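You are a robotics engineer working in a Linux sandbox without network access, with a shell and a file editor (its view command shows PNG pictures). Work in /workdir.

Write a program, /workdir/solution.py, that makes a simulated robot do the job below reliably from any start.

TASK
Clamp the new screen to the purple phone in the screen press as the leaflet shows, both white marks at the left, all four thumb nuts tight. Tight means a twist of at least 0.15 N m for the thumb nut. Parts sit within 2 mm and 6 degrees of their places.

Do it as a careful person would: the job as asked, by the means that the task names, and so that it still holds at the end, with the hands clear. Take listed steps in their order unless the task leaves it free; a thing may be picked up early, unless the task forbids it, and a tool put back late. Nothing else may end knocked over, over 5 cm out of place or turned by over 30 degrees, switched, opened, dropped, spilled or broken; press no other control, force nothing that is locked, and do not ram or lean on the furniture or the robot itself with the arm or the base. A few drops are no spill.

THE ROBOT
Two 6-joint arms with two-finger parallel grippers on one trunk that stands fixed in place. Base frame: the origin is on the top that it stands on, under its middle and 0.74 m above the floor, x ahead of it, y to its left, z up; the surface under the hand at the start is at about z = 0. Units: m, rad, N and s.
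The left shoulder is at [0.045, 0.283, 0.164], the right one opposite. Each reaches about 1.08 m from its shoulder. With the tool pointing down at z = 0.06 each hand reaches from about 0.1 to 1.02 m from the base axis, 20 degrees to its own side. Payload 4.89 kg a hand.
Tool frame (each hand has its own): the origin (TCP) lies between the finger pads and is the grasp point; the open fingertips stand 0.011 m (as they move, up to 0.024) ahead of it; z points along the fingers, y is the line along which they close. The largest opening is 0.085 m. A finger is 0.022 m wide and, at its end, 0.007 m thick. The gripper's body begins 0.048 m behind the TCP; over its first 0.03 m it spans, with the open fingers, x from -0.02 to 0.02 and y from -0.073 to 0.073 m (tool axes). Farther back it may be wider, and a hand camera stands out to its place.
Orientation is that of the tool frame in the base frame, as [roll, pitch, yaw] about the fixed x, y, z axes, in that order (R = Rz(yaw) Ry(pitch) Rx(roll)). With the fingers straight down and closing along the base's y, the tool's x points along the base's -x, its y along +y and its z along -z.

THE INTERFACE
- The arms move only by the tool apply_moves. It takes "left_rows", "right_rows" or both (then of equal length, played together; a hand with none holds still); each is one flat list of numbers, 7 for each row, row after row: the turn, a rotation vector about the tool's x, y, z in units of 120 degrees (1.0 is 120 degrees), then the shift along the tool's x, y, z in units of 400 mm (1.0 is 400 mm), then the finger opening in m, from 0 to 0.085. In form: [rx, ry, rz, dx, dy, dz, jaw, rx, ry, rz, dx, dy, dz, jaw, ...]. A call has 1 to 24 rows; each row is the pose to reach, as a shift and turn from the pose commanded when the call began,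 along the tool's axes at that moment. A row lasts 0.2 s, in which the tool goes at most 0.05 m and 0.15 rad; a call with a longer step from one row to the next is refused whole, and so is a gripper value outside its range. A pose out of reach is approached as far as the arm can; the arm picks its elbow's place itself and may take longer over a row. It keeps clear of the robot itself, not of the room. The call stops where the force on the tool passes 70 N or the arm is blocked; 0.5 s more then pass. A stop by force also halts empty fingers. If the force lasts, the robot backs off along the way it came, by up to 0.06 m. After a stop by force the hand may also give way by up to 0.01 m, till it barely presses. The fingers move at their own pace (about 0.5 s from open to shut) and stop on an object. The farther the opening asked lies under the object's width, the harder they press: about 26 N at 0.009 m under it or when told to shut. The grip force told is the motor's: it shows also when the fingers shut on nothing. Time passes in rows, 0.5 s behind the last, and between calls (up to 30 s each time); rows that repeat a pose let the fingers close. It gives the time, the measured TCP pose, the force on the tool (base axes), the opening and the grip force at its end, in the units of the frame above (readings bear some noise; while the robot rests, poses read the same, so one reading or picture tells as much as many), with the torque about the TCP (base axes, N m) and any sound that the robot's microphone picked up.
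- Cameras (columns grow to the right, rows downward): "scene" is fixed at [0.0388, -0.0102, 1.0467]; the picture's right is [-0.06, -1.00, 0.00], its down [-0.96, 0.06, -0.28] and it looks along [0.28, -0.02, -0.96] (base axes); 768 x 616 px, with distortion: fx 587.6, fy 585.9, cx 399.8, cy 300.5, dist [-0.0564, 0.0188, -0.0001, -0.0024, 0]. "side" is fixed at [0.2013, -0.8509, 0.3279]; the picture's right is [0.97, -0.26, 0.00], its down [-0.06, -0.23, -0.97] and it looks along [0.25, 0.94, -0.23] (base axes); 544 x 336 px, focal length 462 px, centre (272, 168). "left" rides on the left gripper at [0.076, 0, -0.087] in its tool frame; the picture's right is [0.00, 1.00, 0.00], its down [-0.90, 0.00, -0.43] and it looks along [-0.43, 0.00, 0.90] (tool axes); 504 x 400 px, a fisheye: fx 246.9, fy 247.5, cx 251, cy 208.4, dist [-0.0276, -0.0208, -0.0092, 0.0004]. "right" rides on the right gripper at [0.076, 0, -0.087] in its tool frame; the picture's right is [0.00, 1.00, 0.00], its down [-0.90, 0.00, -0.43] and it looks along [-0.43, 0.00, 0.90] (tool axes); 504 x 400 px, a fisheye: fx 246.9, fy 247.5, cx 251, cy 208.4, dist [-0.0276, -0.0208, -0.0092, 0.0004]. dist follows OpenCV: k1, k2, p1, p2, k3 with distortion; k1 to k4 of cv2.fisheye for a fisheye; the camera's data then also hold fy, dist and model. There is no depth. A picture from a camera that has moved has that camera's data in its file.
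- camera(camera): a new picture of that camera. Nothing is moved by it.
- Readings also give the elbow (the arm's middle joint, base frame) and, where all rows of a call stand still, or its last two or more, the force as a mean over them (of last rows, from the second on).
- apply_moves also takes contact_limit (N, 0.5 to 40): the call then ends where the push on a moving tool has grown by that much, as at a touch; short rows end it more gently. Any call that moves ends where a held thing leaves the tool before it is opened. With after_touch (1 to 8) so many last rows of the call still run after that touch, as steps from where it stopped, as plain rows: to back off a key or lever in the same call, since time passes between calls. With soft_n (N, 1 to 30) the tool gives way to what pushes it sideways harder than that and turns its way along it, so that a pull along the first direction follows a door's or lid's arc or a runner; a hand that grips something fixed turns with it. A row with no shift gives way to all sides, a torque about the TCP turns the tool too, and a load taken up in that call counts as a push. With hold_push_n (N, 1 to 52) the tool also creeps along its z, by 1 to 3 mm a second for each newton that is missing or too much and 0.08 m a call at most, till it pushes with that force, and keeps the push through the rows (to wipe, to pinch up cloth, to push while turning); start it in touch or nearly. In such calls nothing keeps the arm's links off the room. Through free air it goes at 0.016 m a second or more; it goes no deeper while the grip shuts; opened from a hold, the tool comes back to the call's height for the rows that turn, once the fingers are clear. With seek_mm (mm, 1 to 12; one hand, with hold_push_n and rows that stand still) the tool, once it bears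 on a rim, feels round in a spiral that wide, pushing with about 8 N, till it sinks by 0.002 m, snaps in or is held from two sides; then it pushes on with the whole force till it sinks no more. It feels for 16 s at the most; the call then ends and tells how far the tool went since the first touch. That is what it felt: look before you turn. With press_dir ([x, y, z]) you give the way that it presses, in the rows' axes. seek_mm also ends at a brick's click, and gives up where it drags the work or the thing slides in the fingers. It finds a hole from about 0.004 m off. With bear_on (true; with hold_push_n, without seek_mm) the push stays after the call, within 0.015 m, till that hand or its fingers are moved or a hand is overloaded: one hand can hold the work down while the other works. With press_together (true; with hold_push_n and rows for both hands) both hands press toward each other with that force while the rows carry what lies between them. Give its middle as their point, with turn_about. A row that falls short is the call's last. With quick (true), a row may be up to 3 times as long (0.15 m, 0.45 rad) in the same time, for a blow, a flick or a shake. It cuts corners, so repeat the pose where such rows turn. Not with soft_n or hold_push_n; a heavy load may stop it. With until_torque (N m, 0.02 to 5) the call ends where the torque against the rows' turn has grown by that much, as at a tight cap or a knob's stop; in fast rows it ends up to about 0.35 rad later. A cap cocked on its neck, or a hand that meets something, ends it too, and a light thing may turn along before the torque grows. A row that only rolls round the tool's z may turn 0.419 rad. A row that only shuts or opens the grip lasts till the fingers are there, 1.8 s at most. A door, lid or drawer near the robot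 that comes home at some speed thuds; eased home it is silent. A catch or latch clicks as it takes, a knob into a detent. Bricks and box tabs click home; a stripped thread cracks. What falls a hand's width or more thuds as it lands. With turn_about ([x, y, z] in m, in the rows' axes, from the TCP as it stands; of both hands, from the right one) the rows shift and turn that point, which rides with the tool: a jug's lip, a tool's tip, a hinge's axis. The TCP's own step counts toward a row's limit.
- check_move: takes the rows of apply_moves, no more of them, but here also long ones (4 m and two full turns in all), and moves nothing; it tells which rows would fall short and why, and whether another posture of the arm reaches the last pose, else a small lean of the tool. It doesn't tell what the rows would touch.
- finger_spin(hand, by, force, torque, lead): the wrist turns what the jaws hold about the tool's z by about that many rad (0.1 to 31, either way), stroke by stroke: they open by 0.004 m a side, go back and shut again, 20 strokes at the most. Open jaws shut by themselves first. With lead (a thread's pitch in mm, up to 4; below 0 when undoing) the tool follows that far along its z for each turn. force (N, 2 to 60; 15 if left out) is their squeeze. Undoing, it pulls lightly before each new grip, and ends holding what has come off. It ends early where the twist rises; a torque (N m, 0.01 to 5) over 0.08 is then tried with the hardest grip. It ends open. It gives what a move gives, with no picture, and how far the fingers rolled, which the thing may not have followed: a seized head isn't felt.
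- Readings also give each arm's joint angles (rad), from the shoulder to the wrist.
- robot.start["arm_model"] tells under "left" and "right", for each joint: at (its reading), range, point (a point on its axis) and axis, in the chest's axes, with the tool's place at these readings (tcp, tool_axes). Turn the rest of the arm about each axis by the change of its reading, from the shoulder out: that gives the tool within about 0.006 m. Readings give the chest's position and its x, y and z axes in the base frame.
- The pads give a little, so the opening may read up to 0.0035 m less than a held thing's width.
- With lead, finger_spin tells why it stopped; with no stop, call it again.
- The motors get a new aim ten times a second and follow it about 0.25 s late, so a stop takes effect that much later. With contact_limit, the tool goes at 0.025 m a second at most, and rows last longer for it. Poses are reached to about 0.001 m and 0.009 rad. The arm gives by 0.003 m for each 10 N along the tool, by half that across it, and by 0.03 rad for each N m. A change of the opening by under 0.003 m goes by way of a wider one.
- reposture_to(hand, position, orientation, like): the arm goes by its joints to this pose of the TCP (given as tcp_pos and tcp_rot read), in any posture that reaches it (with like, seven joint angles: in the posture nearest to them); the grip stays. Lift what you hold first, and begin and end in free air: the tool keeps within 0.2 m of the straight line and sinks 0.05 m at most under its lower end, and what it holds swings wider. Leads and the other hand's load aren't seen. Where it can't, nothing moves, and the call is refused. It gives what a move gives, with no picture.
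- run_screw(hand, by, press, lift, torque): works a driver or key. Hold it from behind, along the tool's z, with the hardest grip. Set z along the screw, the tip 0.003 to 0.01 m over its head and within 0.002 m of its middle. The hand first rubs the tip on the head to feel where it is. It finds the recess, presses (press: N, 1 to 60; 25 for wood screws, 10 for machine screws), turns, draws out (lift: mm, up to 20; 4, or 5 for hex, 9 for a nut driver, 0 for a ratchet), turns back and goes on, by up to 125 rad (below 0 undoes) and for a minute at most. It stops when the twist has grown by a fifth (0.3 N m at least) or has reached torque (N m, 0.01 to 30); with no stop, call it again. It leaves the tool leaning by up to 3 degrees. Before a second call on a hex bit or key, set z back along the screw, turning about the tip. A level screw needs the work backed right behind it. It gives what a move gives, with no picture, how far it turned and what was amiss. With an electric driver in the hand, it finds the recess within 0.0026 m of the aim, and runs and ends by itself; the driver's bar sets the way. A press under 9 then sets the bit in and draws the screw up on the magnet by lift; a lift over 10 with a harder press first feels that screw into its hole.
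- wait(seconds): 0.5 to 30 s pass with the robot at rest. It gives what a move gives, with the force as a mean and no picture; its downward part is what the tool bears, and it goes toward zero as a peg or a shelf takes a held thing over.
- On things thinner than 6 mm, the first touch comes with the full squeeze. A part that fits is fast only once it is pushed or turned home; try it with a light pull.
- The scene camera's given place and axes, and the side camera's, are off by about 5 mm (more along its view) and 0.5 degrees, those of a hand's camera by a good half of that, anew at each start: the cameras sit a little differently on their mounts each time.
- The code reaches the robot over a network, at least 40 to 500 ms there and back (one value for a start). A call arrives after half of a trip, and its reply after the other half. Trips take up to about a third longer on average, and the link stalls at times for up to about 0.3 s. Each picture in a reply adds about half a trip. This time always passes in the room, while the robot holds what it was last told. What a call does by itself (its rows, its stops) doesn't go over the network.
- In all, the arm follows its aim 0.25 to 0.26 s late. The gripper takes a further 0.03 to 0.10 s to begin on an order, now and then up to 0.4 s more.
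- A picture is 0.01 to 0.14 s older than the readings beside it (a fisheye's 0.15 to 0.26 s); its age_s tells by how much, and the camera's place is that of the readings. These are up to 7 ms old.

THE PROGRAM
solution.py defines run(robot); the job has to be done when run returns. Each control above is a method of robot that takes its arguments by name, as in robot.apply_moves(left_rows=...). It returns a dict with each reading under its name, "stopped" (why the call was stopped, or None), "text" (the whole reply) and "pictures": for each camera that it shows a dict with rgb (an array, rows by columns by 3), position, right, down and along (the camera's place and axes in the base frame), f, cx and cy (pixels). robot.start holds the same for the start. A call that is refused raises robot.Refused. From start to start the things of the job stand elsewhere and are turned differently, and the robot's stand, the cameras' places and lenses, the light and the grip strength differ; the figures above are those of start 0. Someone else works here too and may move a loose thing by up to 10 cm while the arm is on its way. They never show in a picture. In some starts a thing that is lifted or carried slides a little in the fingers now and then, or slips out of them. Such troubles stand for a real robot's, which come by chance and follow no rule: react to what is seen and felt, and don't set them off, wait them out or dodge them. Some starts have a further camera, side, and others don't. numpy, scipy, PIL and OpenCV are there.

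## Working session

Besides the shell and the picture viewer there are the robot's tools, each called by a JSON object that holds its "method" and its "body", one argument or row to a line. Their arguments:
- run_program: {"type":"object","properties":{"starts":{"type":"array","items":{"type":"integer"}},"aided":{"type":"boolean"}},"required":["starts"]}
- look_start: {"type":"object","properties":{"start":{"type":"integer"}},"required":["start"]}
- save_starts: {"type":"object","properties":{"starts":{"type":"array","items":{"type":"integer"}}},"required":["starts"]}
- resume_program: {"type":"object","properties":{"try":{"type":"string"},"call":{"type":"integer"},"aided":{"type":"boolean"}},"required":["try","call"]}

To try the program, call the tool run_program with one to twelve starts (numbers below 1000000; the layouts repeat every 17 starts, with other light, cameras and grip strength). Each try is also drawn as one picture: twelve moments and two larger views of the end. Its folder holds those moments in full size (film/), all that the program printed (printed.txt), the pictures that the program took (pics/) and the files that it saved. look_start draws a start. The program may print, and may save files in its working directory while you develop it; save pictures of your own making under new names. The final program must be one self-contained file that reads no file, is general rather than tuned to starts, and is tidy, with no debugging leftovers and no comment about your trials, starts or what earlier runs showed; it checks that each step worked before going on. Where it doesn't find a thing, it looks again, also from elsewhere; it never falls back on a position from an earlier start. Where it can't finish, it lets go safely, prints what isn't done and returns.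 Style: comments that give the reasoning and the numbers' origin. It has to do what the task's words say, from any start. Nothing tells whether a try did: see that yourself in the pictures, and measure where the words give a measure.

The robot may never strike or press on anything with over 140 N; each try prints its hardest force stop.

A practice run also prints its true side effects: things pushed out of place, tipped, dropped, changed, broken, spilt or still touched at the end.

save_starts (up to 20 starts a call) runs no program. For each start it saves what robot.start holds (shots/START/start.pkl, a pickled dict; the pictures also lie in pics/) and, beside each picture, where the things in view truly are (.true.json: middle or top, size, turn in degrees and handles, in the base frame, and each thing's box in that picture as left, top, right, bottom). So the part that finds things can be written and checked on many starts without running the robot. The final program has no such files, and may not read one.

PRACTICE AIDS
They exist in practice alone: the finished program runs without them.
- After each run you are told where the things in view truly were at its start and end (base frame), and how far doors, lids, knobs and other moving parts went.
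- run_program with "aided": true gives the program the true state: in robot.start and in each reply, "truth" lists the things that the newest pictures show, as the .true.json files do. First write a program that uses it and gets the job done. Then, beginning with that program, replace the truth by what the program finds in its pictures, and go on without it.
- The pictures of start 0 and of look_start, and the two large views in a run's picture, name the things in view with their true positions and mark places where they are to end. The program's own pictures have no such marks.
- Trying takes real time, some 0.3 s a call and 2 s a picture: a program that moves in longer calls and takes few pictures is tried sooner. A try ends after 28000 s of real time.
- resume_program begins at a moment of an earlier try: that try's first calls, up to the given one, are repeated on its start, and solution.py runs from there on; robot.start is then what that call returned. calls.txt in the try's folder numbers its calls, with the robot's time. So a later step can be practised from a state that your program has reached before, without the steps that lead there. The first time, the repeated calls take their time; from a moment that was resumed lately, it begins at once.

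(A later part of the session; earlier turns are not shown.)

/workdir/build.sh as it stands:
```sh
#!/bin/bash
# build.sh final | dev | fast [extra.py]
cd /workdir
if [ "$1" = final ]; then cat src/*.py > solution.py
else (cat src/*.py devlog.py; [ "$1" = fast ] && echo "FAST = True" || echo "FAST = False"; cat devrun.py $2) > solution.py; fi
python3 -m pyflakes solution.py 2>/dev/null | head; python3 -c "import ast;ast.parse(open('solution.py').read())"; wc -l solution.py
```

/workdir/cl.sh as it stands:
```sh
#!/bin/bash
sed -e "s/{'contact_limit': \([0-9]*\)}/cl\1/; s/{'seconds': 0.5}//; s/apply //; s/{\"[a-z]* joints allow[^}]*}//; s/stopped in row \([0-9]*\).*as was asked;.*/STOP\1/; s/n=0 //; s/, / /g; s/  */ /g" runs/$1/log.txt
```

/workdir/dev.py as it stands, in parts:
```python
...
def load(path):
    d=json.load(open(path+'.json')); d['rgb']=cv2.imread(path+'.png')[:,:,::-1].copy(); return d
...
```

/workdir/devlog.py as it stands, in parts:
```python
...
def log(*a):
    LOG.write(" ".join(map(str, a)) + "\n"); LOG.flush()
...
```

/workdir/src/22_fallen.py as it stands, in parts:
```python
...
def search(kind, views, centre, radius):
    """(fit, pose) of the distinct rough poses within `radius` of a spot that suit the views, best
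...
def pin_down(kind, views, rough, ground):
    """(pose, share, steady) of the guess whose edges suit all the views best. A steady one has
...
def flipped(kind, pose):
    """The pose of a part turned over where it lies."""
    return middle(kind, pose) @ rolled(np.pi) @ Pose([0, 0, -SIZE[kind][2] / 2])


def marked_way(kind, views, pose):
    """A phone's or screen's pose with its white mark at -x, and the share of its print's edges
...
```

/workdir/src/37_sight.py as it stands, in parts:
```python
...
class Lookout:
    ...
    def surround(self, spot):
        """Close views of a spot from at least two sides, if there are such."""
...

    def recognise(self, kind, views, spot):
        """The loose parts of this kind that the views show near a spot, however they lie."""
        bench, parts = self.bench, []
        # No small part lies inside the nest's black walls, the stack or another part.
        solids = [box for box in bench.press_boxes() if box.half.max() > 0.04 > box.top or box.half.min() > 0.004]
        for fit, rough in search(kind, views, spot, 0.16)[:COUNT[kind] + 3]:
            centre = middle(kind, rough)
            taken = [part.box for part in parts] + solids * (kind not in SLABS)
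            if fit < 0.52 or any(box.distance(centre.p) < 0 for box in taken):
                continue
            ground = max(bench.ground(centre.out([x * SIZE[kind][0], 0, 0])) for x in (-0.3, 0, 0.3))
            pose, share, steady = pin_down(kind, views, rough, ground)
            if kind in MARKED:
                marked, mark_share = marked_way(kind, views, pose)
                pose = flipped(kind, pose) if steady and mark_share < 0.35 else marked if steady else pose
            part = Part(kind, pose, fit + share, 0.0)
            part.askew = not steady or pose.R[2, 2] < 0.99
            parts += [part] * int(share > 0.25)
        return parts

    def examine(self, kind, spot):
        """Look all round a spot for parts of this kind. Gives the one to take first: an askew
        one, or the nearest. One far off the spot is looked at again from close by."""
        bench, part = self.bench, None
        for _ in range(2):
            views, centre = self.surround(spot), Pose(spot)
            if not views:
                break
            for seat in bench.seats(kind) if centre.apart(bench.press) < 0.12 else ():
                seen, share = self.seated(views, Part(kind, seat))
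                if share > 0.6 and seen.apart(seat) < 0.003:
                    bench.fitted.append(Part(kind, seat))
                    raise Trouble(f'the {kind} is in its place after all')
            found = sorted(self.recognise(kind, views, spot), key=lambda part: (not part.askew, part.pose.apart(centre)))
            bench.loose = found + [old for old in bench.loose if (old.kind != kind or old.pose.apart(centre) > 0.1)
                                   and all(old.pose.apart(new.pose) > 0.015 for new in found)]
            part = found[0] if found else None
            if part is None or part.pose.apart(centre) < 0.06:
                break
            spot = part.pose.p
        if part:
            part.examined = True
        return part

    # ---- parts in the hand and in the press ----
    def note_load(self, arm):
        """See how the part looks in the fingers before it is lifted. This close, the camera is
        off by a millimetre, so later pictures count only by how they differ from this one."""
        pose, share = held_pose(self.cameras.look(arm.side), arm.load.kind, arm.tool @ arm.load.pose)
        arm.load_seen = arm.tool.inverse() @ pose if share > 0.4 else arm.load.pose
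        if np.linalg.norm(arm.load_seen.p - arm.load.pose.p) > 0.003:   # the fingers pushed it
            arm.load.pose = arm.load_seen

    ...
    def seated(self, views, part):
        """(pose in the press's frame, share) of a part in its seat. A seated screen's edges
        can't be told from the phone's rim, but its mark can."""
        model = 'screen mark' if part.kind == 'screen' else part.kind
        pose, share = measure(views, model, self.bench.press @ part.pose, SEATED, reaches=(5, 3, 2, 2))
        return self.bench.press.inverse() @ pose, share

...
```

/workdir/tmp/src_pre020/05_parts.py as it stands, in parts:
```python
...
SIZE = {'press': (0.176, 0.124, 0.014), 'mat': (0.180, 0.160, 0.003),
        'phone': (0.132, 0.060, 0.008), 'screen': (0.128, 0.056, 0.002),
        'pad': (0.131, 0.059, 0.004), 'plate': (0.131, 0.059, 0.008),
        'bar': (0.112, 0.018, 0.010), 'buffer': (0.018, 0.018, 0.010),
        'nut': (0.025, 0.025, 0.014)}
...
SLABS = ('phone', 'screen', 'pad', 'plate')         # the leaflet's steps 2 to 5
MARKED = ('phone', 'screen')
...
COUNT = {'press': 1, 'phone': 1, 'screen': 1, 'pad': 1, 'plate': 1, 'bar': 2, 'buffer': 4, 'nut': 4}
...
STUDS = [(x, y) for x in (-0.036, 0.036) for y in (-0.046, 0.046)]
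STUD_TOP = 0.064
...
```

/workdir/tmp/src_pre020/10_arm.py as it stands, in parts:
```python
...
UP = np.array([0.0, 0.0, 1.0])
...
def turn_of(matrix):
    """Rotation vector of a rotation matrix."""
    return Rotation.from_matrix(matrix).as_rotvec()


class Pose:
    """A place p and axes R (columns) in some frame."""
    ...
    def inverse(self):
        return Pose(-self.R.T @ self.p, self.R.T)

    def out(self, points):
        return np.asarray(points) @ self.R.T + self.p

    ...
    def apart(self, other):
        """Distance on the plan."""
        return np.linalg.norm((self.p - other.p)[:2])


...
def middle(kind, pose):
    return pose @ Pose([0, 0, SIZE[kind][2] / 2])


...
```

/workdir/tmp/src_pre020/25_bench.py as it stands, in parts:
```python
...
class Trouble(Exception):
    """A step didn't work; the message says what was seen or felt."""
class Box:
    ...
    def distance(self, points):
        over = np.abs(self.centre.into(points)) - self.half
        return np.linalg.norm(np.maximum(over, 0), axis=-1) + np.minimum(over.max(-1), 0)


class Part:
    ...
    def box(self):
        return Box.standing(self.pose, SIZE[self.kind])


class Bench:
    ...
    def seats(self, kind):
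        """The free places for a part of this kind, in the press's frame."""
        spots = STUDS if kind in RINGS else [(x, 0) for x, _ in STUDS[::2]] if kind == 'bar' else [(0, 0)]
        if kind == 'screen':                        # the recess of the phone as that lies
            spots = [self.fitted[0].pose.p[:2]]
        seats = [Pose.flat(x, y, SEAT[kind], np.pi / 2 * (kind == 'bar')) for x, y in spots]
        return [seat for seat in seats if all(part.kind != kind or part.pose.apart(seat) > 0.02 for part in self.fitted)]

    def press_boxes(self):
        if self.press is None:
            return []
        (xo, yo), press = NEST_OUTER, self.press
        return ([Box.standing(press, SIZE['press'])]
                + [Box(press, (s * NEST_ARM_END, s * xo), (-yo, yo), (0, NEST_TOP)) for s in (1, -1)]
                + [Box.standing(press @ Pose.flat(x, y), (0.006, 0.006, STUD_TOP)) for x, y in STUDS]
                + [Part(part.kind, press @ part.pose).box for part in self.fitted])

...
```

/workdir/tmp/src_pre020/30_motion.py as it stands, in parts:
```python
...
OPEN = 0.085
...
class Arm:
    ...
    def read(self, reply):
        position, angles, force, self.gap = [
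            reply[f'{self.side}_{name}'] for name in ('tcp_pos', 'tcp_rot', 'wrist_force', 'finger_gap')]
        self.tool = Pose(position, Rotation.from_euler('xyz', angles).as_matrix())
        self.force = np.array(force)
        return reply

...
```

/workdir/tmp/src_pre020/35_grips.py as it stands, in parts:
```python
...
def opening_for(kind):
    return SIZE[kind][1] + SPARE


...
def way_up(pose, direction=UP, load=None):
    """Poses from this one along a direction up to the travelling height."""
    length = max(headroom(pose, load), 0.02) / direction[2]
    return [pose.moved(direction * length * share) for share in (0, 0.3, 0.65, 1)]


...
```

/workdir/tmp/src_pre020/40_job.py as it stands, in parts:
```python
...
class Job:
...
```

```bash
cd /workdir && sleep 45; cat tmp/o_nut.txt
```

```text
1 nut: [0/0 e0.5 1.68 r5] [0/0 e0.6 1.73 r10]
3 nut: [0/0 e0.2 1.83 r9] [0/0 e0.4 1.64 r5] [FALSE 1.05 r12 z22 P[-76.  -1.]] [FALSE 0.92 r11 z39 P[-67.  17.]] [FALSE 0.93 r13 z26 P[-75. -17.]]
5 nut: [0/0 e0.1 1.80 r9] [0/0 e0.2 1.75 r8] [0/0 e0.4 1.55 r5] [FALSE 1.01 r13 z18 P[-76. -29.]] [FALSE 1.00 r12 z21 P[-76. -10.]]
7 nut: [0/0 e0.6 1.83 r9] [13/16a e0.8 1.41 r6] [0/0 e0.4 1.32 r5] [0/0 e1.2 1.41 r8]
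9 nut: [BAD 128/0a e7.3 1.20 r3] [BAD 13/161a e5.6 1.13 r6] [0/0a e0.3 1.21 r5] [0/0 e1.0 1.32 r8]
12 nut: [45/47a e1.1 1.93 r7] [0/0 e0.8 1.90 r7] [0/0 e0.1 1.81 r8]
15 nut: [45/51a e1.8 1.68 r14] [0/0 e0.6 1.86 r6] [0/0 e0.2 1.51 r12]
18 nut: [BAD 45/132a e2.4 1.55 r14] [0/0 e0.7 1.79 r4] [0/0 e0.2 1.58 r12] [FALSE 0.90 r15 z12 P[109.  86.]]
22 nut: [0/0 e0.6 1.89 r15] [0/0 e0.8 1.90 r8] [0/0 e0.3 1.86 r7] [0/0 e0.9 1.79 r10] [FALSE 1.24 r10 z27 P[74. 17.]]
24 nut: [0/0 e0.2 1.85 r9] [0/0 e0.8 1.82 r12]
26 nut: [180/180a e0.2 1.73 r5] [0/0 e1.1 1.86 r12] [0/0 e0.2 1.68 r9]
28 nut: [180/180a e0.1 1.76 r5] [90/90a e0.9 1.55 r8] [0/0 e0.2 1.78 r9] [FALSE 1.02 r3 z35 P[56. 26.]]
30 nut: [180/180a e0.3 1.73 r14] [180/180a e0.3 1.65 r5] [0/0 e0.1 1.67 r9] [90/90a e0.7 1.54 r8]
32 nut: [0/0 e0.3 1.71 r9] [BAD 30/0a e3.0 1.32 r3] [180/180a e0.2 1.46 r5] [MISS t90 r8]
36 nut: [0/0 e0.6 1.73 r6] [FALSE 1.28 r17 z15 P[-81. -10.]] [FALSE 1.06 r14 z34 P[-61.   1.]]
38 nut: [0/0 e0.5 1.65 r8] [0/0 e0.6 1.52 r10]
40 nut: [180/180a e0.7 1.70 r7] [0/0 e0.5 1.62 r5] [0/0 e0.5 1.57 r3]
42 nut: [180/180a e1.0 1.63 r13] [0/0 e0.7 1.45 r17]
44 nut: [180/180a e0.6 1.72 r4] [0/0 e0.7 1.76 r11] [180/180a e0.1 1.63 r10] [MISS t180 r13]
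45 nut: [0/0 e0.4 1.83 r5] [0/0 e0.7 1.77 r11] [180/180a e0.3 1.64 r10] [MISS t180 r14]
47 nut: [0/0 e0.4 1.83 r4] [180/180a e1.2 1.64 r14] [180/180a e0.9 1.45 r9] [0/0 e0.5 1.59 r11]
48 nut: [0/0 e0.4 1.66 r4] [180/180a e0.7 1.50 r9] [180/180a e1.0 1.59 r14] [0/0 e0.6 1.63 r11]
52 nut: [0/0 e1.1 1.89 r11] [0/0 e1.0 1.80 r10] [FALSE 1.05 r11 z36 P[-52. -13.]]
54 nut: [180/180a e0.8 1.86 r11] [0/0 e1.0 1.86 r11] [FALSE 1.19 r10 z36 P[-58.  21.]] [FALSE 0.96 r9 z36 P[-24. -16.]]
56 nut: [180/180a e0.6 1.80 r5] [FALSE 1.16 r8 z36 P[ 61. -29.]] [180/180a e0.6 1.57 r11] [FALSE 1.01 r9 z30 P[-22. -17.]] [FALSE 1.28 r10 z36 P[-55.  19.]]
58 nut: [180/180a e0.6 1.71 r5] [180/180a e0.7 1.74 r11] [180/180a e0.6 1.76 r10] [FALSE 1.20 r9 z44 P[-50.  23.]] [FALSE 1.03 r8 z36 P[-19. -11.]]
60 nut: [180/180a e0.8 1.87 r11] [90/90a e0.8 1.58 r3] [180/180a e0.6 1.76 r5] [180/180a e0.6 1.68 r10]
62 nut: [180/180a e1.1 1.86 r11] [180/180a e0.8 1.81 r5] [180/180a e0.6 1.71 r10] [90/90a e0.8 1.39 r3] [FALSE 1.00 r10 z35 P[-57.  20.]]
63 nut: [90/90a e0.5 1.49 r4] [180/180a e0.9 1.59 r5] [180/180a e1.2 1.65 r11] [FALSE 1.20 r12 z35 P[-67. -19.]] [FALSE 1.06 r10 z27 P[-60.  27.]] [MISS t90 r10]
66 nut: [0/0 e0.9 1.90 r9]
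68 nut: [0/0 e0.4 1.86 r9] [0/0 e1.2 1.79 r9] [MISS t90 r7]
70 nut: [0/0 e1.2 1.86 r11] [0/0 e0.8 1.80 r9] [90/90a e2.9 1.17 r21] [FALSE 1.08 r18 z36 P[124.  40.]]
72 nut: [180/180a e1.5 1.79 r15] [0/0 e1.3 1.64 r16] [MISS t90 r8]
73 nut: [180/180a e1.8 1.68 r13] [90/90a e1.3 1.53 r10] [MISS t90 r7]
```

```bash
cd /workdir && python3 - <<'E'
p='src/37_sight.py'; s=open(p).read()
old=s[s.index("    def recognise(self, kind, views, spot):"):s.index("    # ---- parts in the hand and in the press ----")]
new='''    def recognise(self, kind, views, spot):
        """The loose parts of this kind that the views show near a spot, however they lie. A real
        one scores 1.3 or more unless it is half hidden; each grip that failed on it counts against it."""
        bench, parts = self.bench, []
        for fit, rough in search(kind, views, spot, 0.16)[:COUNT[kind] + 3]:
            # No small part lies inside the nest's black walls, the stack or another part.
            solids = [part.box for part in parts] + bench.press_boxes(studs=False) * (kind not in SLABS)
            centre = middle(kind, rough)
            if fit < 0.52 or any(box.distance(centre.p) < 0 for box in solids):
                continue
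            ground = max(bench.ground(centre.out([x * SIZE[kind][0], 0, 0])) for x in (-0.3, 0, 0.3))
            pose, share, steady = pin_down(kind, views, rough, ground)
            if kind in MARKED and steady:
                marked, mark_share = marked_way(kind, views, pose)
                pose = marked if mark_share > 0.35 else flipped(kind, pose)
            centre = middle(kind, pose)
            misses = sum(tried.apart(centre) < 0.02 for _, tried in self.chooser.failed)
            part = Part(kind, pose, fit + share - 0.1 * misses, 0.0)
            part.askew = not steady or pose.R[2, 2] < 0.99
            if part.score > 0.9 and all(box.distance(centre.p) > SIZE[kind][2] / 2 - 0.003 for box in solids):
                parts.append(part)
        return parts

    def examine(self, kind, spot):
        """Look all round a spot for parts of this kind. Gives the one to take first: of those
        well seen an askew one, or the nearest. One far off is looked at again from close by."""
        bench, found = self.bench, []
        for _ in range(2):
            views, centre = self.surround(spot), Pose(spot)
            if not views:
                break
            for seat in bench.seats(kind) if centre.apart(bench.press) < 0.12 else ():
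                seen, share = self.seated(views, Part(kind, seat))
                if share > 0.6 and seen.apart(seat) < 0.003:
                    bench.fitted.append(Part(kind, seat))
                    raise Trouble(f'the {kind} is in its place after all')
            found = sorted(self.recognise(kind, views, spot),
                           key=lambda part: (part.score < 1.3, not part.askew, part.pose.apart(centre)))
            bench.loose = found + [old for old in bench.loose if (old.kind != kind or old.pose.apart(centre) > 0.1)
                                   and all(old.pose.apart(new.pose) > 0.015 for new in found)]
            if not found or found[0].pose.apart(centre) < 0.06:
                break
            spot = found[0].pose.p
        for part in found[:1]:
            part.examined = True
            return part
        return None

'''
s=s.replace(old,new)
open(p,'w').write(s)
p='src/25_bench.py'; s=open(p).read()
s=s.replace("def press_boxes(self):","def press_boxes(self, studs=True):").replace("""(0.006, 0.006, STUD_TOP)) for x, y in STUDS]""","""(0.006, 0.006, STUD_TOP)) for x, y in STUDS if studs]""")
open(p,'w').write(s)
E
export OMP_NUM_THREADS=1; ./build.sh final; (timeout 560 python3 t7.py nut > tmp/o_nut.txt 2>&1 &) ; timeout 550 python3 t7.py phone,screen,pad,plate > tmp/o_sl.txt 2>&1; cat tmp/o_sl.txt; sleep 120; grep "FALSE\|MISS\|BAD" tmp/o_nut.txt
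```

```text
2197 solution.py
0 pla: [16/16a e0.9 1.73 r8]
11 pla: [8/8a e1.3 1.63 r14]
21 scr: [10/10a e0.7 1.55 r9]
33 pad: [8/8a e0.9 1.86 r9]
34 pla: [0/0 e0.5 1.82 r10]
35 scr: [5/5a e1.1 1.70 r6]
49 pla: [6/7a e1.0 1.80 r10]
50 pad: [7/6a e1.4 1.83 r6]
64 pla: [0/0 e0.9 1.79 r9]
65 pla: [5/5a e1.0 1.62 r6]
3 nut: [0/0 e0.2 1.83 r9] [0/0 e0.4 1.64 r5] [FALSE 0.92 r11 z39 P[-67.  17.]]
9 nut: [BAD 128/0a e7.3 1.20 r3] [BAD 13/161a e5.6 1.13 r6] [0/0 e1.0 1.32 r8] [MISS t0 r5]
18 nut: [BAD 45/132a e2.4 1.55 r14] [0/0 e0.7 1.79 r4] [0/0 e0.2 1.58 r12]
32 nut: [0/0 e0.3 1.71 r9] [BAD 30/0a e3.0 1.32 r3] [180/180a e0.2 1.46 r5] [MISS t90 r8]
44 nut: [180/180a e0.6 1.72 r4] [0/0 e0.7 1.76 r11] [180/180a e0.1 1.63 r10] [MISS t180 r13]
45 nut: [0/0 e0.4 1.83 r5] [0/0 e0.7 1.77 r11] [180/180a e0.3 1.64 r10] [MISS t180 r14]
54 nut: [180/180a e0.8 1.86 r11] [0/0 e1.0 1.86 r11] [FALSE 0.96 r9 z36 P[-24. -16.]]
56 nut: [180/180a e0.6 1.80 r5] [180/180a e0.6 1.57 r11] [FALSE 1.01 r9 z30 P[-22. -17.]] [FALSE 1.28 r10 z36 P[-55.  19.]]
58 nut: [180/180a e0.6 1.71 r5] [180/180a e0.7 1.74 r11] [180/180a e0.6 1.76 r10] [FALSE 1.20 r9 z44 P[-50.  23.]] [FALSE 1.03 r8 z36 P[-19. -11.]]
60 nut: [180/180a e0.8 1.87 r11] [90/90a e0.8 1.58 r3] [180/180a e0.6 1.76 r5] [180/180a e0.6 1.68 r10] [FALSE 0.97 r9 z35 P[-25. -15.]]
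63 nut: [90/90a e0.5 1.49 r4] [180/180a e0.9 1.59 r5] [180/180a e1.2 1.65 r11] [MISS t90 r10]
68 nut: [0/0 e0.4 1.86 r9] [0/0 e1.2 1.79 r9] [MISS t90 r7]
70 nut: [0/0 e1.2 1.86 r11] [0/0 e0.8 1.80 r9] [90/90a e2.9 1.17 r21] [FALSE 1.08 r18 z36 P[124.  40.]]
72 nut: [180/180a e1.5 1.79 r15] [0/0 e1.3 1.64 r16] [MISS t90 r8]
73 nut: [180/180a e1.8 1.68 r13] [90/90a e1.3 1.53 r10] [MISS t90 r7]
```

```bash
cd /workdir && cat > e4.py <<'E'
# injected drops within the real flow
RNG = None; PLAN = {}
_carry, _play, _setdown = Job.carry, Arm.play, Job.set_down
def carry(s, arm, seat, spins=False):
    kind = arm.load.kind; arm.inject = None
    if PLAN.get(kind, 0) > 0 and seat.p[2] > 0.012 and seat.apart(s.bench.press) < 0.07:
        PLAN[kind] -= 1
        goal = way_up(seat @ arm.load.pose.inverse(), UP, arm.load)[-1]
        arm.inject = (goal, RNG.uniform(0.02, max(0.03, min(REACH, arm.tool.apart(goal)))))
    _carry(s, arm, seat, spins); arm.inject = None
def play(arm, poses, **o):
    inj = getattr(arm, 'inject', None)
    j = next((i for i, p in enumerate(poses) if p.apart(inj[0]) <= inj[1]), None) if inj and arm.load else None
    if j is None: return _play(arm, poses, **o)
    arm.inject = None; poses = (list(poses) + list(poses[-1:]) * 2)[:j + 3]; rows = []
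    for i, p in enumerate(poses):
        step = arm.tool.inverse() @ p
        rows += [*turn_of(step.R) / np.radians(120), *step.p / 0.4, min(OPEN, opening_for(arm.load.kind) + 0.01) if i >= j else 0.0]
    arm.read(arm.robot.apply_moves(**{arm.side + '_rows': [float(v) for v in rows]}))
    log('INJECT', arm.load.kind, f'{inj[1]:.3f}'); return _play(arm, [arm.tool] * 3)
Job.carry, Arm.play = carry, play
REACH = 0.2
_run0 = _run
def _run(robot):
    global RNG
    seed = int(abs(robot.start['left_tcp_pos'][0]) * 1e4 + abs(robot.start['right_tcp_pos'][1]) * 1e4); RNG = np.random.default_rng(seed)
    PLAN.update(phone=1, screen=1, pad=1, plate=1, bar=1, buffer=1, nut=2)
    _run0(robot)
E
cat > sm.sh <<'E'
#!/bin/bash
# one-line-per-part summary of a run
./cl.sh $1 | grep "^== fit\|^== set\|^== turn\|lower (\|feel (\|PRINT\|seated (\|spin (\|^END\|Error\|REFUSED\|INJECT\|examine (\|rescuing (" | grep -v multi | sed -e 's/ ([0-9.]*s)//; s/ miss \[\([^ ]*\) \([^ ]*\) [^]]*\]/(\1,\2)/; s/ share / s/; s/== fit /\n/; s/seated [a-z]* /v/; s/spin (\([0-9.]*\) \([0-9.]*\)) -> /@\2:/; s/ True/T/; s/ False/F/; s/PRINT Trouble:/!!/; s/lower /L/; s/feel /F/; s/END real \([0-9]*\).*/\nEND \1/; s/INJECT [a-z]*/ INJ/; s/examine [a-z]* /X/; s/rescuing [a-z]* /R/; s/== set_down/ SET/' | tr -d '\r' | awk 'BEGIN{ORS=""} /^$/{print "\n"; next} {print $0}'; echo
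E
./build.sh fast e4.py
```

```text
2344 solution.py
```

{"method": "run_program", "body": {
  "starts": [5,9],
  "aided": true
}}

```text
start 5: the program ran to its end; ended at 1270 s after 684 calls; force stops 0; side effects: none; picture: runs/020_start5/film.png
truly, at the start (base frame, m): screen press middle [0.321, -0.046, 0.032], turned -100.0 degrees; screenless phone middle [0.288, 0.185, 0.016], turned -90.0 degrees; new screen middle [0.382, 0.185, 0.013], turned -90.0 degrees; silicone pad middle [0.288, -0.285, 0.014], turned -90.0 degrees; pressure plate middle [0.379, -0.296, 0.016], turned -87.0 degrees; clamp bar middle [0.102, 0.043, 0.005], turned 149.0 degrees; clamp bar middle [0.182, -0.151, 0.005], turned 174.0 degrees; rubber buffer middle [0.436, 0.358, 0.005], turned 55.0 degrees; rubber buffer middle [0.454, 0.202, 0.005], turned 149.0 degrees; rubber buffer middle [0.549, 0.306, 0.005], turned 85.0 degrees; rubber buffer middle [0.337, 0.088, 0.005], turned -111.0 degrees; thumb nut middle [0.454, -0.13, 0.007], turned 84.0 degrees; thumb nut middle [0.471, -0.174, 0.007], turned 104.0 degrees; thumb nut middle [0.482, -0.299, 0.007], turned 100.0 degrees; thumb nut middle [0.513, -0.371, 0.007], turned -180.0 degrees; lid middle [0.672, -0.42, 0.116], turned -94.0 degrees
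truly, at the end (base frame, m): screen press middle [0.323, -0.049, 0.032], turned -101.0 degrees; screenless phone middle [0.323, -0.049, 0.018], turned -101.0 degrees; new screen middle [0.368, 0.142, 0.013], turned -82.0 degrees; silicone pad middle [0.323, -0.049, 0.024], turned -101.0 degrees; pressure plate middle [0.324, -0.049, 0.03], turned 79.0 degrees; clamp bar middle [0.331, -0.014, 0.039], turned 79.0 degrees; clamp bar middle [0.317, -0.084, 0.039], turned 79.0 degrees; rubber buffer middle [0.362, -0.094, 0.049], turned -24.0 degrees; rubber buffer middle [0.375, -0.023, 0.049], turned 135.0 degrees; rubber buffer middle [0.271, -0.076, 0.049], turned 27.0 degrees; rubber buffer middle [0.286, -0.005, 0.049], turned -110.0 degrees; thumb nut middle [0.375, -0.022, 0.067], turned 92.0 degrees; thumb nut middle [0.362, -0.093, 0.067], turned 150.0 degrees; thumb nut middle [0.271, -0.076, 0.067], turned 122.0 degrees; thumb nut middle [0.285, -0.005, 0.067], turned -132.0 degrees; wash bottle middle [0.649, 0.449, 0.105], turned -120.0 degrees
Trouble: the phone slipped out of the fingers
Trouble: the screen slipped out of the fingers
Trouble: the screen is in its place after all
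Trouble: the pad slipped out of the fingers
Trouble: the pad slipped out of the fingers
Trouble: the plate slipped out of the fingers
Trouble: the bar slipped out of the fingers
Trouble: the buffer slipped out of the fingers
Trouble: the nut slipped out of the fingers
Trouble: the nut slipped out of the fingers

start 9: the program ran to its end; ended at 1928 s after 935 calls; force stops 0; side effects: none; picture: runs/020_start9/film.png
truly, at the start (base frame, m): screen press middle [0.32, 0.087, 0.032], turned -79.0 degrees; screenless phone middle [0.286, 0.273, 0.016], turned -91.0 degrees; new screen middle [0.382, 0.285, 0.013], turned -90.0 degrees; silicone pad middle [0.288, -0.183, 0.014], turned -96.0 degrees; pressure plate middle [0.382, -0.185, 0.016], turned -90.0 degrees; clamp bar middle [0.107, -0.073, 0.005], turned -73.0 degrees; clamp bar middle [0.252, -0.06, 0.005], turned -102.0 degrees; rubber buffer middle [0.329, 0.401, 0.005], turned 56.0 degrees; rubber buffer middle [0.259, 0.397, 0.005], turned -113.0 degrees; rubber buffer middle [0.468, -0.01, 0.005], turned -1.0 degrees; rubber buffer middle [0.178, 0.034, 0.005], turned -122.0 degrees; thumb nut middle [0.453, 0.086, 0.007], turned 174.0 degrees; thumb nut middle [0.471, -0.058, 0.007], turned -177.0 degrees; thumb nut middle [0.496, -0.204, 0.007], turned -135.0 degrees; thumb nut middle [0.539, -0.258, 0.007], turned -28.0 degrees; lid middle [0.672, -0.32, 0.116], turned -94.0 degrees
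truly, at the end (base frame, m): screen press middle [0.32, 0.087, 0.032], turned -79.0 degrees; screenless phone middle [0.32, 0.088, 0.018], turned -79.0 degrees; new screen middle [0.435, 0.205, 0.008], turned -62.0 degrees; silicone pad middle [0.32, 0.087, 0.024], turned -79.0 degrees; pressure plate middle [0.319, 0.088, 0.03], turned -79.0 degrees; clamp bar middle [0.327, 0.052, 0.039], turned -79.0 degrees; clamp bar middle [0.313, 0.123, 0.039], turned 101.0 degrees; rubber buffer middle [0.358, 0.131, 0.049], turned 3.0 degrees; rubber buffer middle [0.268, 0.113, 0.049], turned -15.0 degrees; rubber buffer middle [0.371, 0.061, 0.049], turned 12.0 degrees; rubber buffer middle [0.282, 0.044, 0.049], turned -106.0 degrees; thumb nut middle [0.282, 0.043, 0.067], turned -163.0 degrees; thumb nut middle [0.372, 0.061, 0.067], turned 178.0 degrees; thumb nut middle [0.268, 0.114, 0.067], turned -101.0 degrees; thumb nut middle [0.358, 0.132, 0.067], turned 18.0 degrees; leaflet middle [0.646, 0.05, 0.133], turned -91.0 degrees
Trouble: the phone slipped out of the fingers
Trouble: no arm can grip the phone
Trouble: the screen slipped out of the fingers
Trouble: the screen is in its place after all
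Trouble: the pad slipped out of the fingers
Trouble: the plate slipped out of the fingers
Trouble: the bar slipped out of the fingers
Trouble: the buffer slipped out of the fingers
Trouble: the nut slipped out of the fingers
Trouble: the nut slipped out of the fingers
Trouble: the nut doesn't show in its place
Trouble: the fingers shut to 0.0000 m, which is not the width of the nut
Trouble: the fingers shut to 0.0001 m, which is not the width of the nut
Trouble: the fingers shut to 0.0001 m, which is not the width of the nut
Trouble: no arm can grip the nut
Trouble: the fingers shut to 0.0001 m, which is not the width of the nut
Trouble: no arm can grip the nut
Trouble: no arm can grip the nut
Giving up: 8 tries failed. Not done: fit the nut (1 to go), tighten the nuts.
```

```bash
cd /workdir; ./sm.sh 020_start5 | cut -c1-420; ./sm.sh 020_start9 | cut -c1-520; grep -n "seated.*screen\|measure screen mark" runs/020_start5/log.txt | cut -c1-200 | head
```

```text
phone INJ 0.117!! the phone slipped out of the fingers
phone X[321.4 77.7 14.8] 84.4 tilt 10.3 askewT | true [-0.9 4.9 8.3] yaw -94.0 tilt 10 R0.19 right lean 0.00 roll 0.15 open 0.074 at [-0. 0. 11.9] directF SET  X[139.1 195.9 -0.1] -88.9 tilt 0.0 askewF | true [-0.1 0.1 0.1] yaw -89.0 tilt 0 L0.1(-0.8,0.1) v[-1.1 -0.1 0.1] s1.00
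screen INJ 0.181!! the screen slipped out of the fingers
screen!! the screen is in its place after all
screen v[1.5 0.2 -0.1] s0.59 v[1.1 -0.2 -0.1] s0.59
pad INJ 0.173!! the pad slipped out of the fingers
pad X[314.8 -228.9 11.0] 78.5 tilt 14.5 askewT | true [-0.3 -0.1 0.1] yaw -101.0 tilt 13 R1.95 right lean -0.00 roll -0.25 open 0.073 at [44.9 -0. 15.4] directF SET !! the pad slipped out of the fingers
pad X[285.6 -75.8 50.5] 57.6 tilt 46.5 askewT | true [0.1 0.4 -0.9] yaw -122.0 tilt 46 R1.53 right lean -0.35 roll 0.79 open 0.073 at [44.5 0. 5.6] directF SET  X[139.3 191.9 -0.1] 89.5 tilt 0.0 askewF | true [-0.3 0.1 0.1] yaw -90.0 tilt 0 L3.7(0.1,-0.2) F-0.9(-1.1,-0.6) v[0.5 -0.5 -0.1] s1.00
plate INJ 0.039!! the plate slipped out of the fingers
plate X[346.6 -139.5 25.9] 120.4 tilt 23.4 askewT | true [-0.2 -0.1 0.4] yaw -59.0 tilt 23 R0.06 right lean -0.00 roll -0.04 open 0.073 at [ 0. 0. 12.1] directF SET  X[140.2 192.6 -0.4] 89.7 tilt 0.0 askewF | true [-0.2 0.4 0.4] yaw 90.0 tilt 0 L-1.1(-0.4,-0.1) v[-0.4 0.4 -0.6] s0.81
bar INJ 0.143!! the bar slipped out of the fingers
bar X[208.0 64.2 -0.2] -107.4 tilt 0.0 askewF | true [0.0 -0.2 0.2] yaw 163.0 tilt 0 L-1.1(0.1,-0.3) v[0.1 1.0 -0.1] s0.87
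bar X[181.8 -151.3 -0.1] -96.5 tilt 0.0 askewF | true [0.2 0.3 0.1] yaw 174.0 tilt 0 L-0.9(0.1,0.4) v[0.3 1.1 -0.1] s0.82
buffer INJ 0.064!! the buffer slipped out of the fingers
buffer X[311.2 41.9 13.9] -114.5 tilt 0.0 askewF | true [-0.2 0.1 0.1] yaw -119.0 tilt 0 L15.6(0.6,-0.2) F-3.4(2.9,0.8) v[1.2 0.0 -0.0] s0.69
buffer X[454.4 201.6 0.0] 162.0 tilt 0.0 askewF | true [-0.4 0.4 -0.0] yaw 149.0 tilt 0 L-1.4(-0.6,0.2) v[-0.1 -0.6 -0.0] s0.69
buffer X[436.4 358.4 0.0] -80.0 tilt 0.0 askewF | true [-0.4 -0.4 -0.0] yaw 55.0 tilt 0 L-1.8(0.0,0.3) v[-0.1 0.8 0.0] s0.96
buffer X[548.9 306.1 -0.0] 106.3 tilt 0.0 askewF | true [0.1 -0.1 0.0] yaw 85.0 tilt 0 L-1.6(-0.0,-0.0) v[0.0 -0.2 0.0] s0.90
nut INJ 0.176!! the nut slipped out of the fingers
nut X[470.6 -174.6 -0.1] 66.3 tilt 0.0 askewF | true [0.4 0.6 0.1] yaw 104.0 tilt 0 INJ 0.047!! the nut slipped out of the fingers
nut X[408.5 -116.4 -0.1] -105.1 tilt 0.0 askewF | true [0.5 0.4 0.1] yaw 128.0 tilt 0 L5.5(0.3,0.6) v[-1.2 -3.3 0.2] s0.59
nut X[454.1 -130.0 -0.1] 162.2 tilt 0.0 askewF | true [-0.1 0.0 0.1] yaw 84.0 tilt 0 L5.2(0.3,-0.3) v[-0.0 3.7 0.2] s0.77
nut X[468.7 -257.5 -0.0] -152.5 tilt 0.0 askewF | true [0.3 0.5 0.0] yaw 100.0 tilt 0 L5.2(-0.4,-0.0) v[-3.3 1.7 0.3] s0.78
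nut X[513.4 -370.6 -0.0] 136.2 tilt 0.0 askewF | true [-0.4 -0.4 0.0] yaw -180.0 tilt 0 L5.3(0.5,0.8) v[-1.5 -2.8 0.2] s0.73
END 1777

phone INJ 0.072!! the phone slipped out of the fingers
phone X[317.1 140.5 23.0] -83.4 tilt 3.2 askewT | true [-1.1 -3.3 7.0] yaw -81.0 tilt 13 R0.71 left lean 0.00 roll -0.02 open 0.074 at [-44.9 0. 14.3] directF SET  X[130.6 141.5 -6.8] -0.2 tilt 5.7 askewT | true [-3.9 1.3 6.8] yaw -179.0 tilt 0 rescuing none!! no arm can grip the phone
phone X[126.9 143.3 0.1] -179.3 tilt 0.0 askewF | true [0.1 -0.3 -0.1] yaw -179.0 tilt 0 L0.0(0.2,0.3) v[0.5 0.1 0.0] s0.95
screen INJ 0.105!! the screen slipped out of the fingers
screen!! the screen is in its place after all
screen v[-0.5 -0.0 -0.0] s1.00
pad INJ 0.035!! the pad slipped out of the fingers
pad X[322.3 70.7 28.1] 99.1 tilt 5.3 askewT | true [-0.3 0.1 -0.1] yaw -80.0 tilt 5 R0.53 right lean -0.00 roll -0.01 open 0.073 at [-5. 0. 12.1] directF SET  X[131.2 141.3 -0.0] 0.2 tilt 0.0 askewF | true [-0.2 -0.3 0.0] yaw 0.0 tilt 0 L-0.7(0.1,0.4) v[0.6 0.5 -0.1] s1.00
plate INJ 0.148!! the plate slipped out of the fingers
plate X[378.4 -61.7 0.3] 93.9 tilt 0.0 askewF | true [-0.4 0.7 1.7] yaw -86.0 tilt 2 L-0.7(-0.3,0.9) v[-0.1 -0.6 -0.5] s0.90
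bar INJ 0.067!! the bar slipped out of the fingers
bar X[301.0 -101.4 1.7] -2.3 tilt 12.2 askewT | true [-0.1 0.4 0.4] yaw 88.0 tilt 169 R1.23 right lean -0.00 roll -0.21 open 0.032 at [-0. -0. 22.7] directF SET  X[156.5 142.8 -0.1] -0.5 tilt 0.0 askewF | true [-0.5 0.2 0.1] yaw 90.0 tilt 180 L-0.8(0.6,-0.2) v[0.3 1.0 -0.2] s0.97
bar X[107.3 -73.0 -0.1] -163.2 tilt 0.0 askewF | true [-0.3 0.0 0.1] yaw -73.0 tilt 0 L-1.0(-0.2,-0.0) v[-0.3 0.2 -0.2] s0.93
buffer INJ 0.082!! the buffer slipped out of the fingers
buffer X[242.2 225.4 11.4] -133.9 tilt 107.3 askewT | true [0.4 0.3 -1.0] yaw -117.0 tilt 72 R1.34 left lean 0.70 roll 0.00 open 0.032 at [-9. 0. 17.2] directF SET  X[206.4 119.2 0.0] 95.6 tilt 0.0 askewF | true [-0.4 -0.2 -0.0] yaw -21.0 tilt 0 L-1.3(0.8,-0.1) v[-1.1 0.0 -0.0] s0.79
buffer X[178.5 34.1 -0.1] 100.2 tilt 0.0 askewF | true [-0.5 -0.1 0.1] yaw -122.0 tilt 0 L-1.6(0.4,0.5) v[0.5 0.4 0.0] s0.77
buffer X[329.0 401.3 -0.1] -32.7 tilt 0.0 askewF | true [0.0 -0.3 0.1] yaw 56.0 tilt 0 L-1.5(0.2,-0.2) v[-0.3 0.0 0.0] s0.71
buffer X[467.9 -10.3 -0.1] -78.5 tilt 0.0 askewF | true [0.1 0.3 0.1] yaw -1.0 tilt 0 L-1.3(-0.3,0.2) v[0.6 -1.2 0.0] s0.83
nut INJ 0.070!! the nut slipped out of the fingers
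nut X[489.8 74.0 14.1] 86.7 tilt 180.0 askewT | true [0.2 0.0 -0.1] yaw -20.0 tilt 180 R5.80 left lean -0.80 roll -0.00 open 0.039 at [ 9. 0. 17.] directF SET  X[422.7 94.3 12.5] -135.1 tilt 90.0 askewT | true [0.3 -0.3 0.5] yaw 45.0 tilt 90 R1.80 left lean -0.35 roll -0.00 open 0.032 at [-0. 0. 17.] directF SET  X[433.6 90.7 -0.1] 94.5 tilt 0.0 askewF | true [0.4 0.3 0.1] yaw 66.0 tilt 0 INJ 0.033!! the nut slipped out of the fingers
nut X[471.3 -58.1 0.0] -21.5 tilt 0.0 askewF | true [-0.3 0.1 -0.0] yaw -177.0 tilt 0 L5.3(-0.5,0.5) v[2.1 -3.4 0.2] s0.62
nut X[441.9 -163.8 9.9] -111.0 tilt 74.0 askewT | true [-0.4 0.0 0.2] yaw -100.0 tilt 75 R0.59 right lean -0.35 roll -0.00 open 0.039 at [-0. 0. 17.] directF SET  X[381.4 -33.0 -0.1] -11.9 tilt 0.0 askewF | true [-0.4 0.0 0.1] yaw -165.0 tilt 0 L5.2(0.3,0.5) v[-3.4 -0.5 0.2] s0.72
nut X[496.2 -204.3 -0.1] -112.7 tilt 0.0 askewF | true [-0.2 0.3 0.1] yaw -135.0 tilt 0 L5.1(-0.4,-0.1) v[-0.2 3.6 0.2] s0.56
nut X[538.8 -258.1 -0.1] 93.2 tilt 0.0 askewF | true [0.2 0.1 0.1] yaw -28.0 tilt 0 L5.4(0.0,-0.5) v[-2.6 1.4 0.2] s0.41!! the nut doesn't show in its place
nut X[411.6 141.0 18.8] -49.8 tilt 148.4 askewT | true [-51.8 -12.2 54.2] yaw 18.0 tilt 0 R4.19 left lean -0.80 roll 0.20 open 0.039 at [ 9. 0. 17.] directF!! the fingers shut to 0.0000 m which is not the width of the nut
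nut X[384.6 246.3 18.8] -70.4 tilt 71.0 askewT | true [-32.9 -116.3 46.0] yaw 18.0 tilt 0 R0.85 left lean -0.35 roll 0.00 open 0.039 at [-0. 0. 20.] directF!! the fingers shut to 0.0001 m which is not the width of the nut
nut X[423.7 126.0 12.5] 31.1 tilt 90.0 askewT | true [-69.3 12.0 54.5] yaw 18.0 tilt 0 R1.19 right lean -0.80 roll -0.00 open 0.039 at [ 0. -0. 17.] directF!! the fingers shut to 0.0001 m which is not the width of the nut
nut X[473.3 144.6 -3.3] -144.4 tilt 87.6 askewT | true [-111.2 -18.3 70.0] yaw 18.0 tilt 0 rescuing none!! no arm can grip the nut
nut X[439.5 137.4 14.0] 97.2 tilt 180.0 askewT | true [-81.5 -5.4 60.0] yaw 18.0 tilt 0 R5.89 left lean -0.80 roll -0.00 open 0.039 at [ 9. 0. 17.] directF!! the fingers shut to 0.0001 m which is not the width of the nut
nut Xnone X[571.2 -13.1 12.5] 178.5 tilt 90.0 askewT | true [-199.4 67.1 54.5] yaw 178.0 tilt 0 rescuing none!! no arm can grip the nut
nut X[572.8 -14.0 12.5] 174.5 tilt 90.0 askewT | true [-201.5 68.0 54.5] yaw 178.0 tilt 0 rescuing none!! no arm can grip the nutPRINT Giving up: 8 tries failed. Not done: fit the nut (1 to go) tighten the nuts.
END 2552
167:  measure screen mark 0.001 d=[1.8, -0.1, 0.0] [0.0, 0.0, 0.0] share 0.18 at [381.6, 187.2, 12.0] 91.1 tilt 0.0 | true [-0.6, -2.2, 0.0] yaw -89.0 tilt 0
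168:  measure screen mark 0.001 d=[0.1, -0.0, -0.0] [0.0, -0.0, 0.0] share 1.00 at [381.5, 185.2, 12.0] -88.9 tilt 0.0 | true [-0.5, -0.2, 0.0] yaw -89.0 tilt 0
196:  measure screen mark 0.002 d=[0.5, 0.2, -0.2] [-0.0, -0.0, -0.0] share 0.64 at [321.1, -45.6, 20.8] -100.6 tilt 0.0 | true [55.9, 186.6, -8.8] yaw -91.0 tilt 0
197:  seated (0.0s) screen [0.5, 0.2, -0.2] share 0.64 multi
205:  measure screen mark 0.002 d=[1.5, 0.2, -0.1] [-0.0, -0.0, -0.0] share 0.59 at [321.2, -46.5, 20.9] -100.6 tilt 0.0 | true [55.8, 187.5, -8.9] yaw -91.0 tilt 0
206:  seated (0.0s) screen [1.5, 0.2, -0.1] share 0.59
216:  measure screen mark 0.002 d=[1.1, -0.2, -0.1] [0.0, -0.0, 0.0] share 0.59 at [320.9, -46.2, 20.9] -100.6 tilt 0.0 | true [56.1, 187.2, -8.9] yaw -91.0 tilt 0
217:  seated (0.0s) screen [1.1, -0.2, -0.1] share 0.59
```

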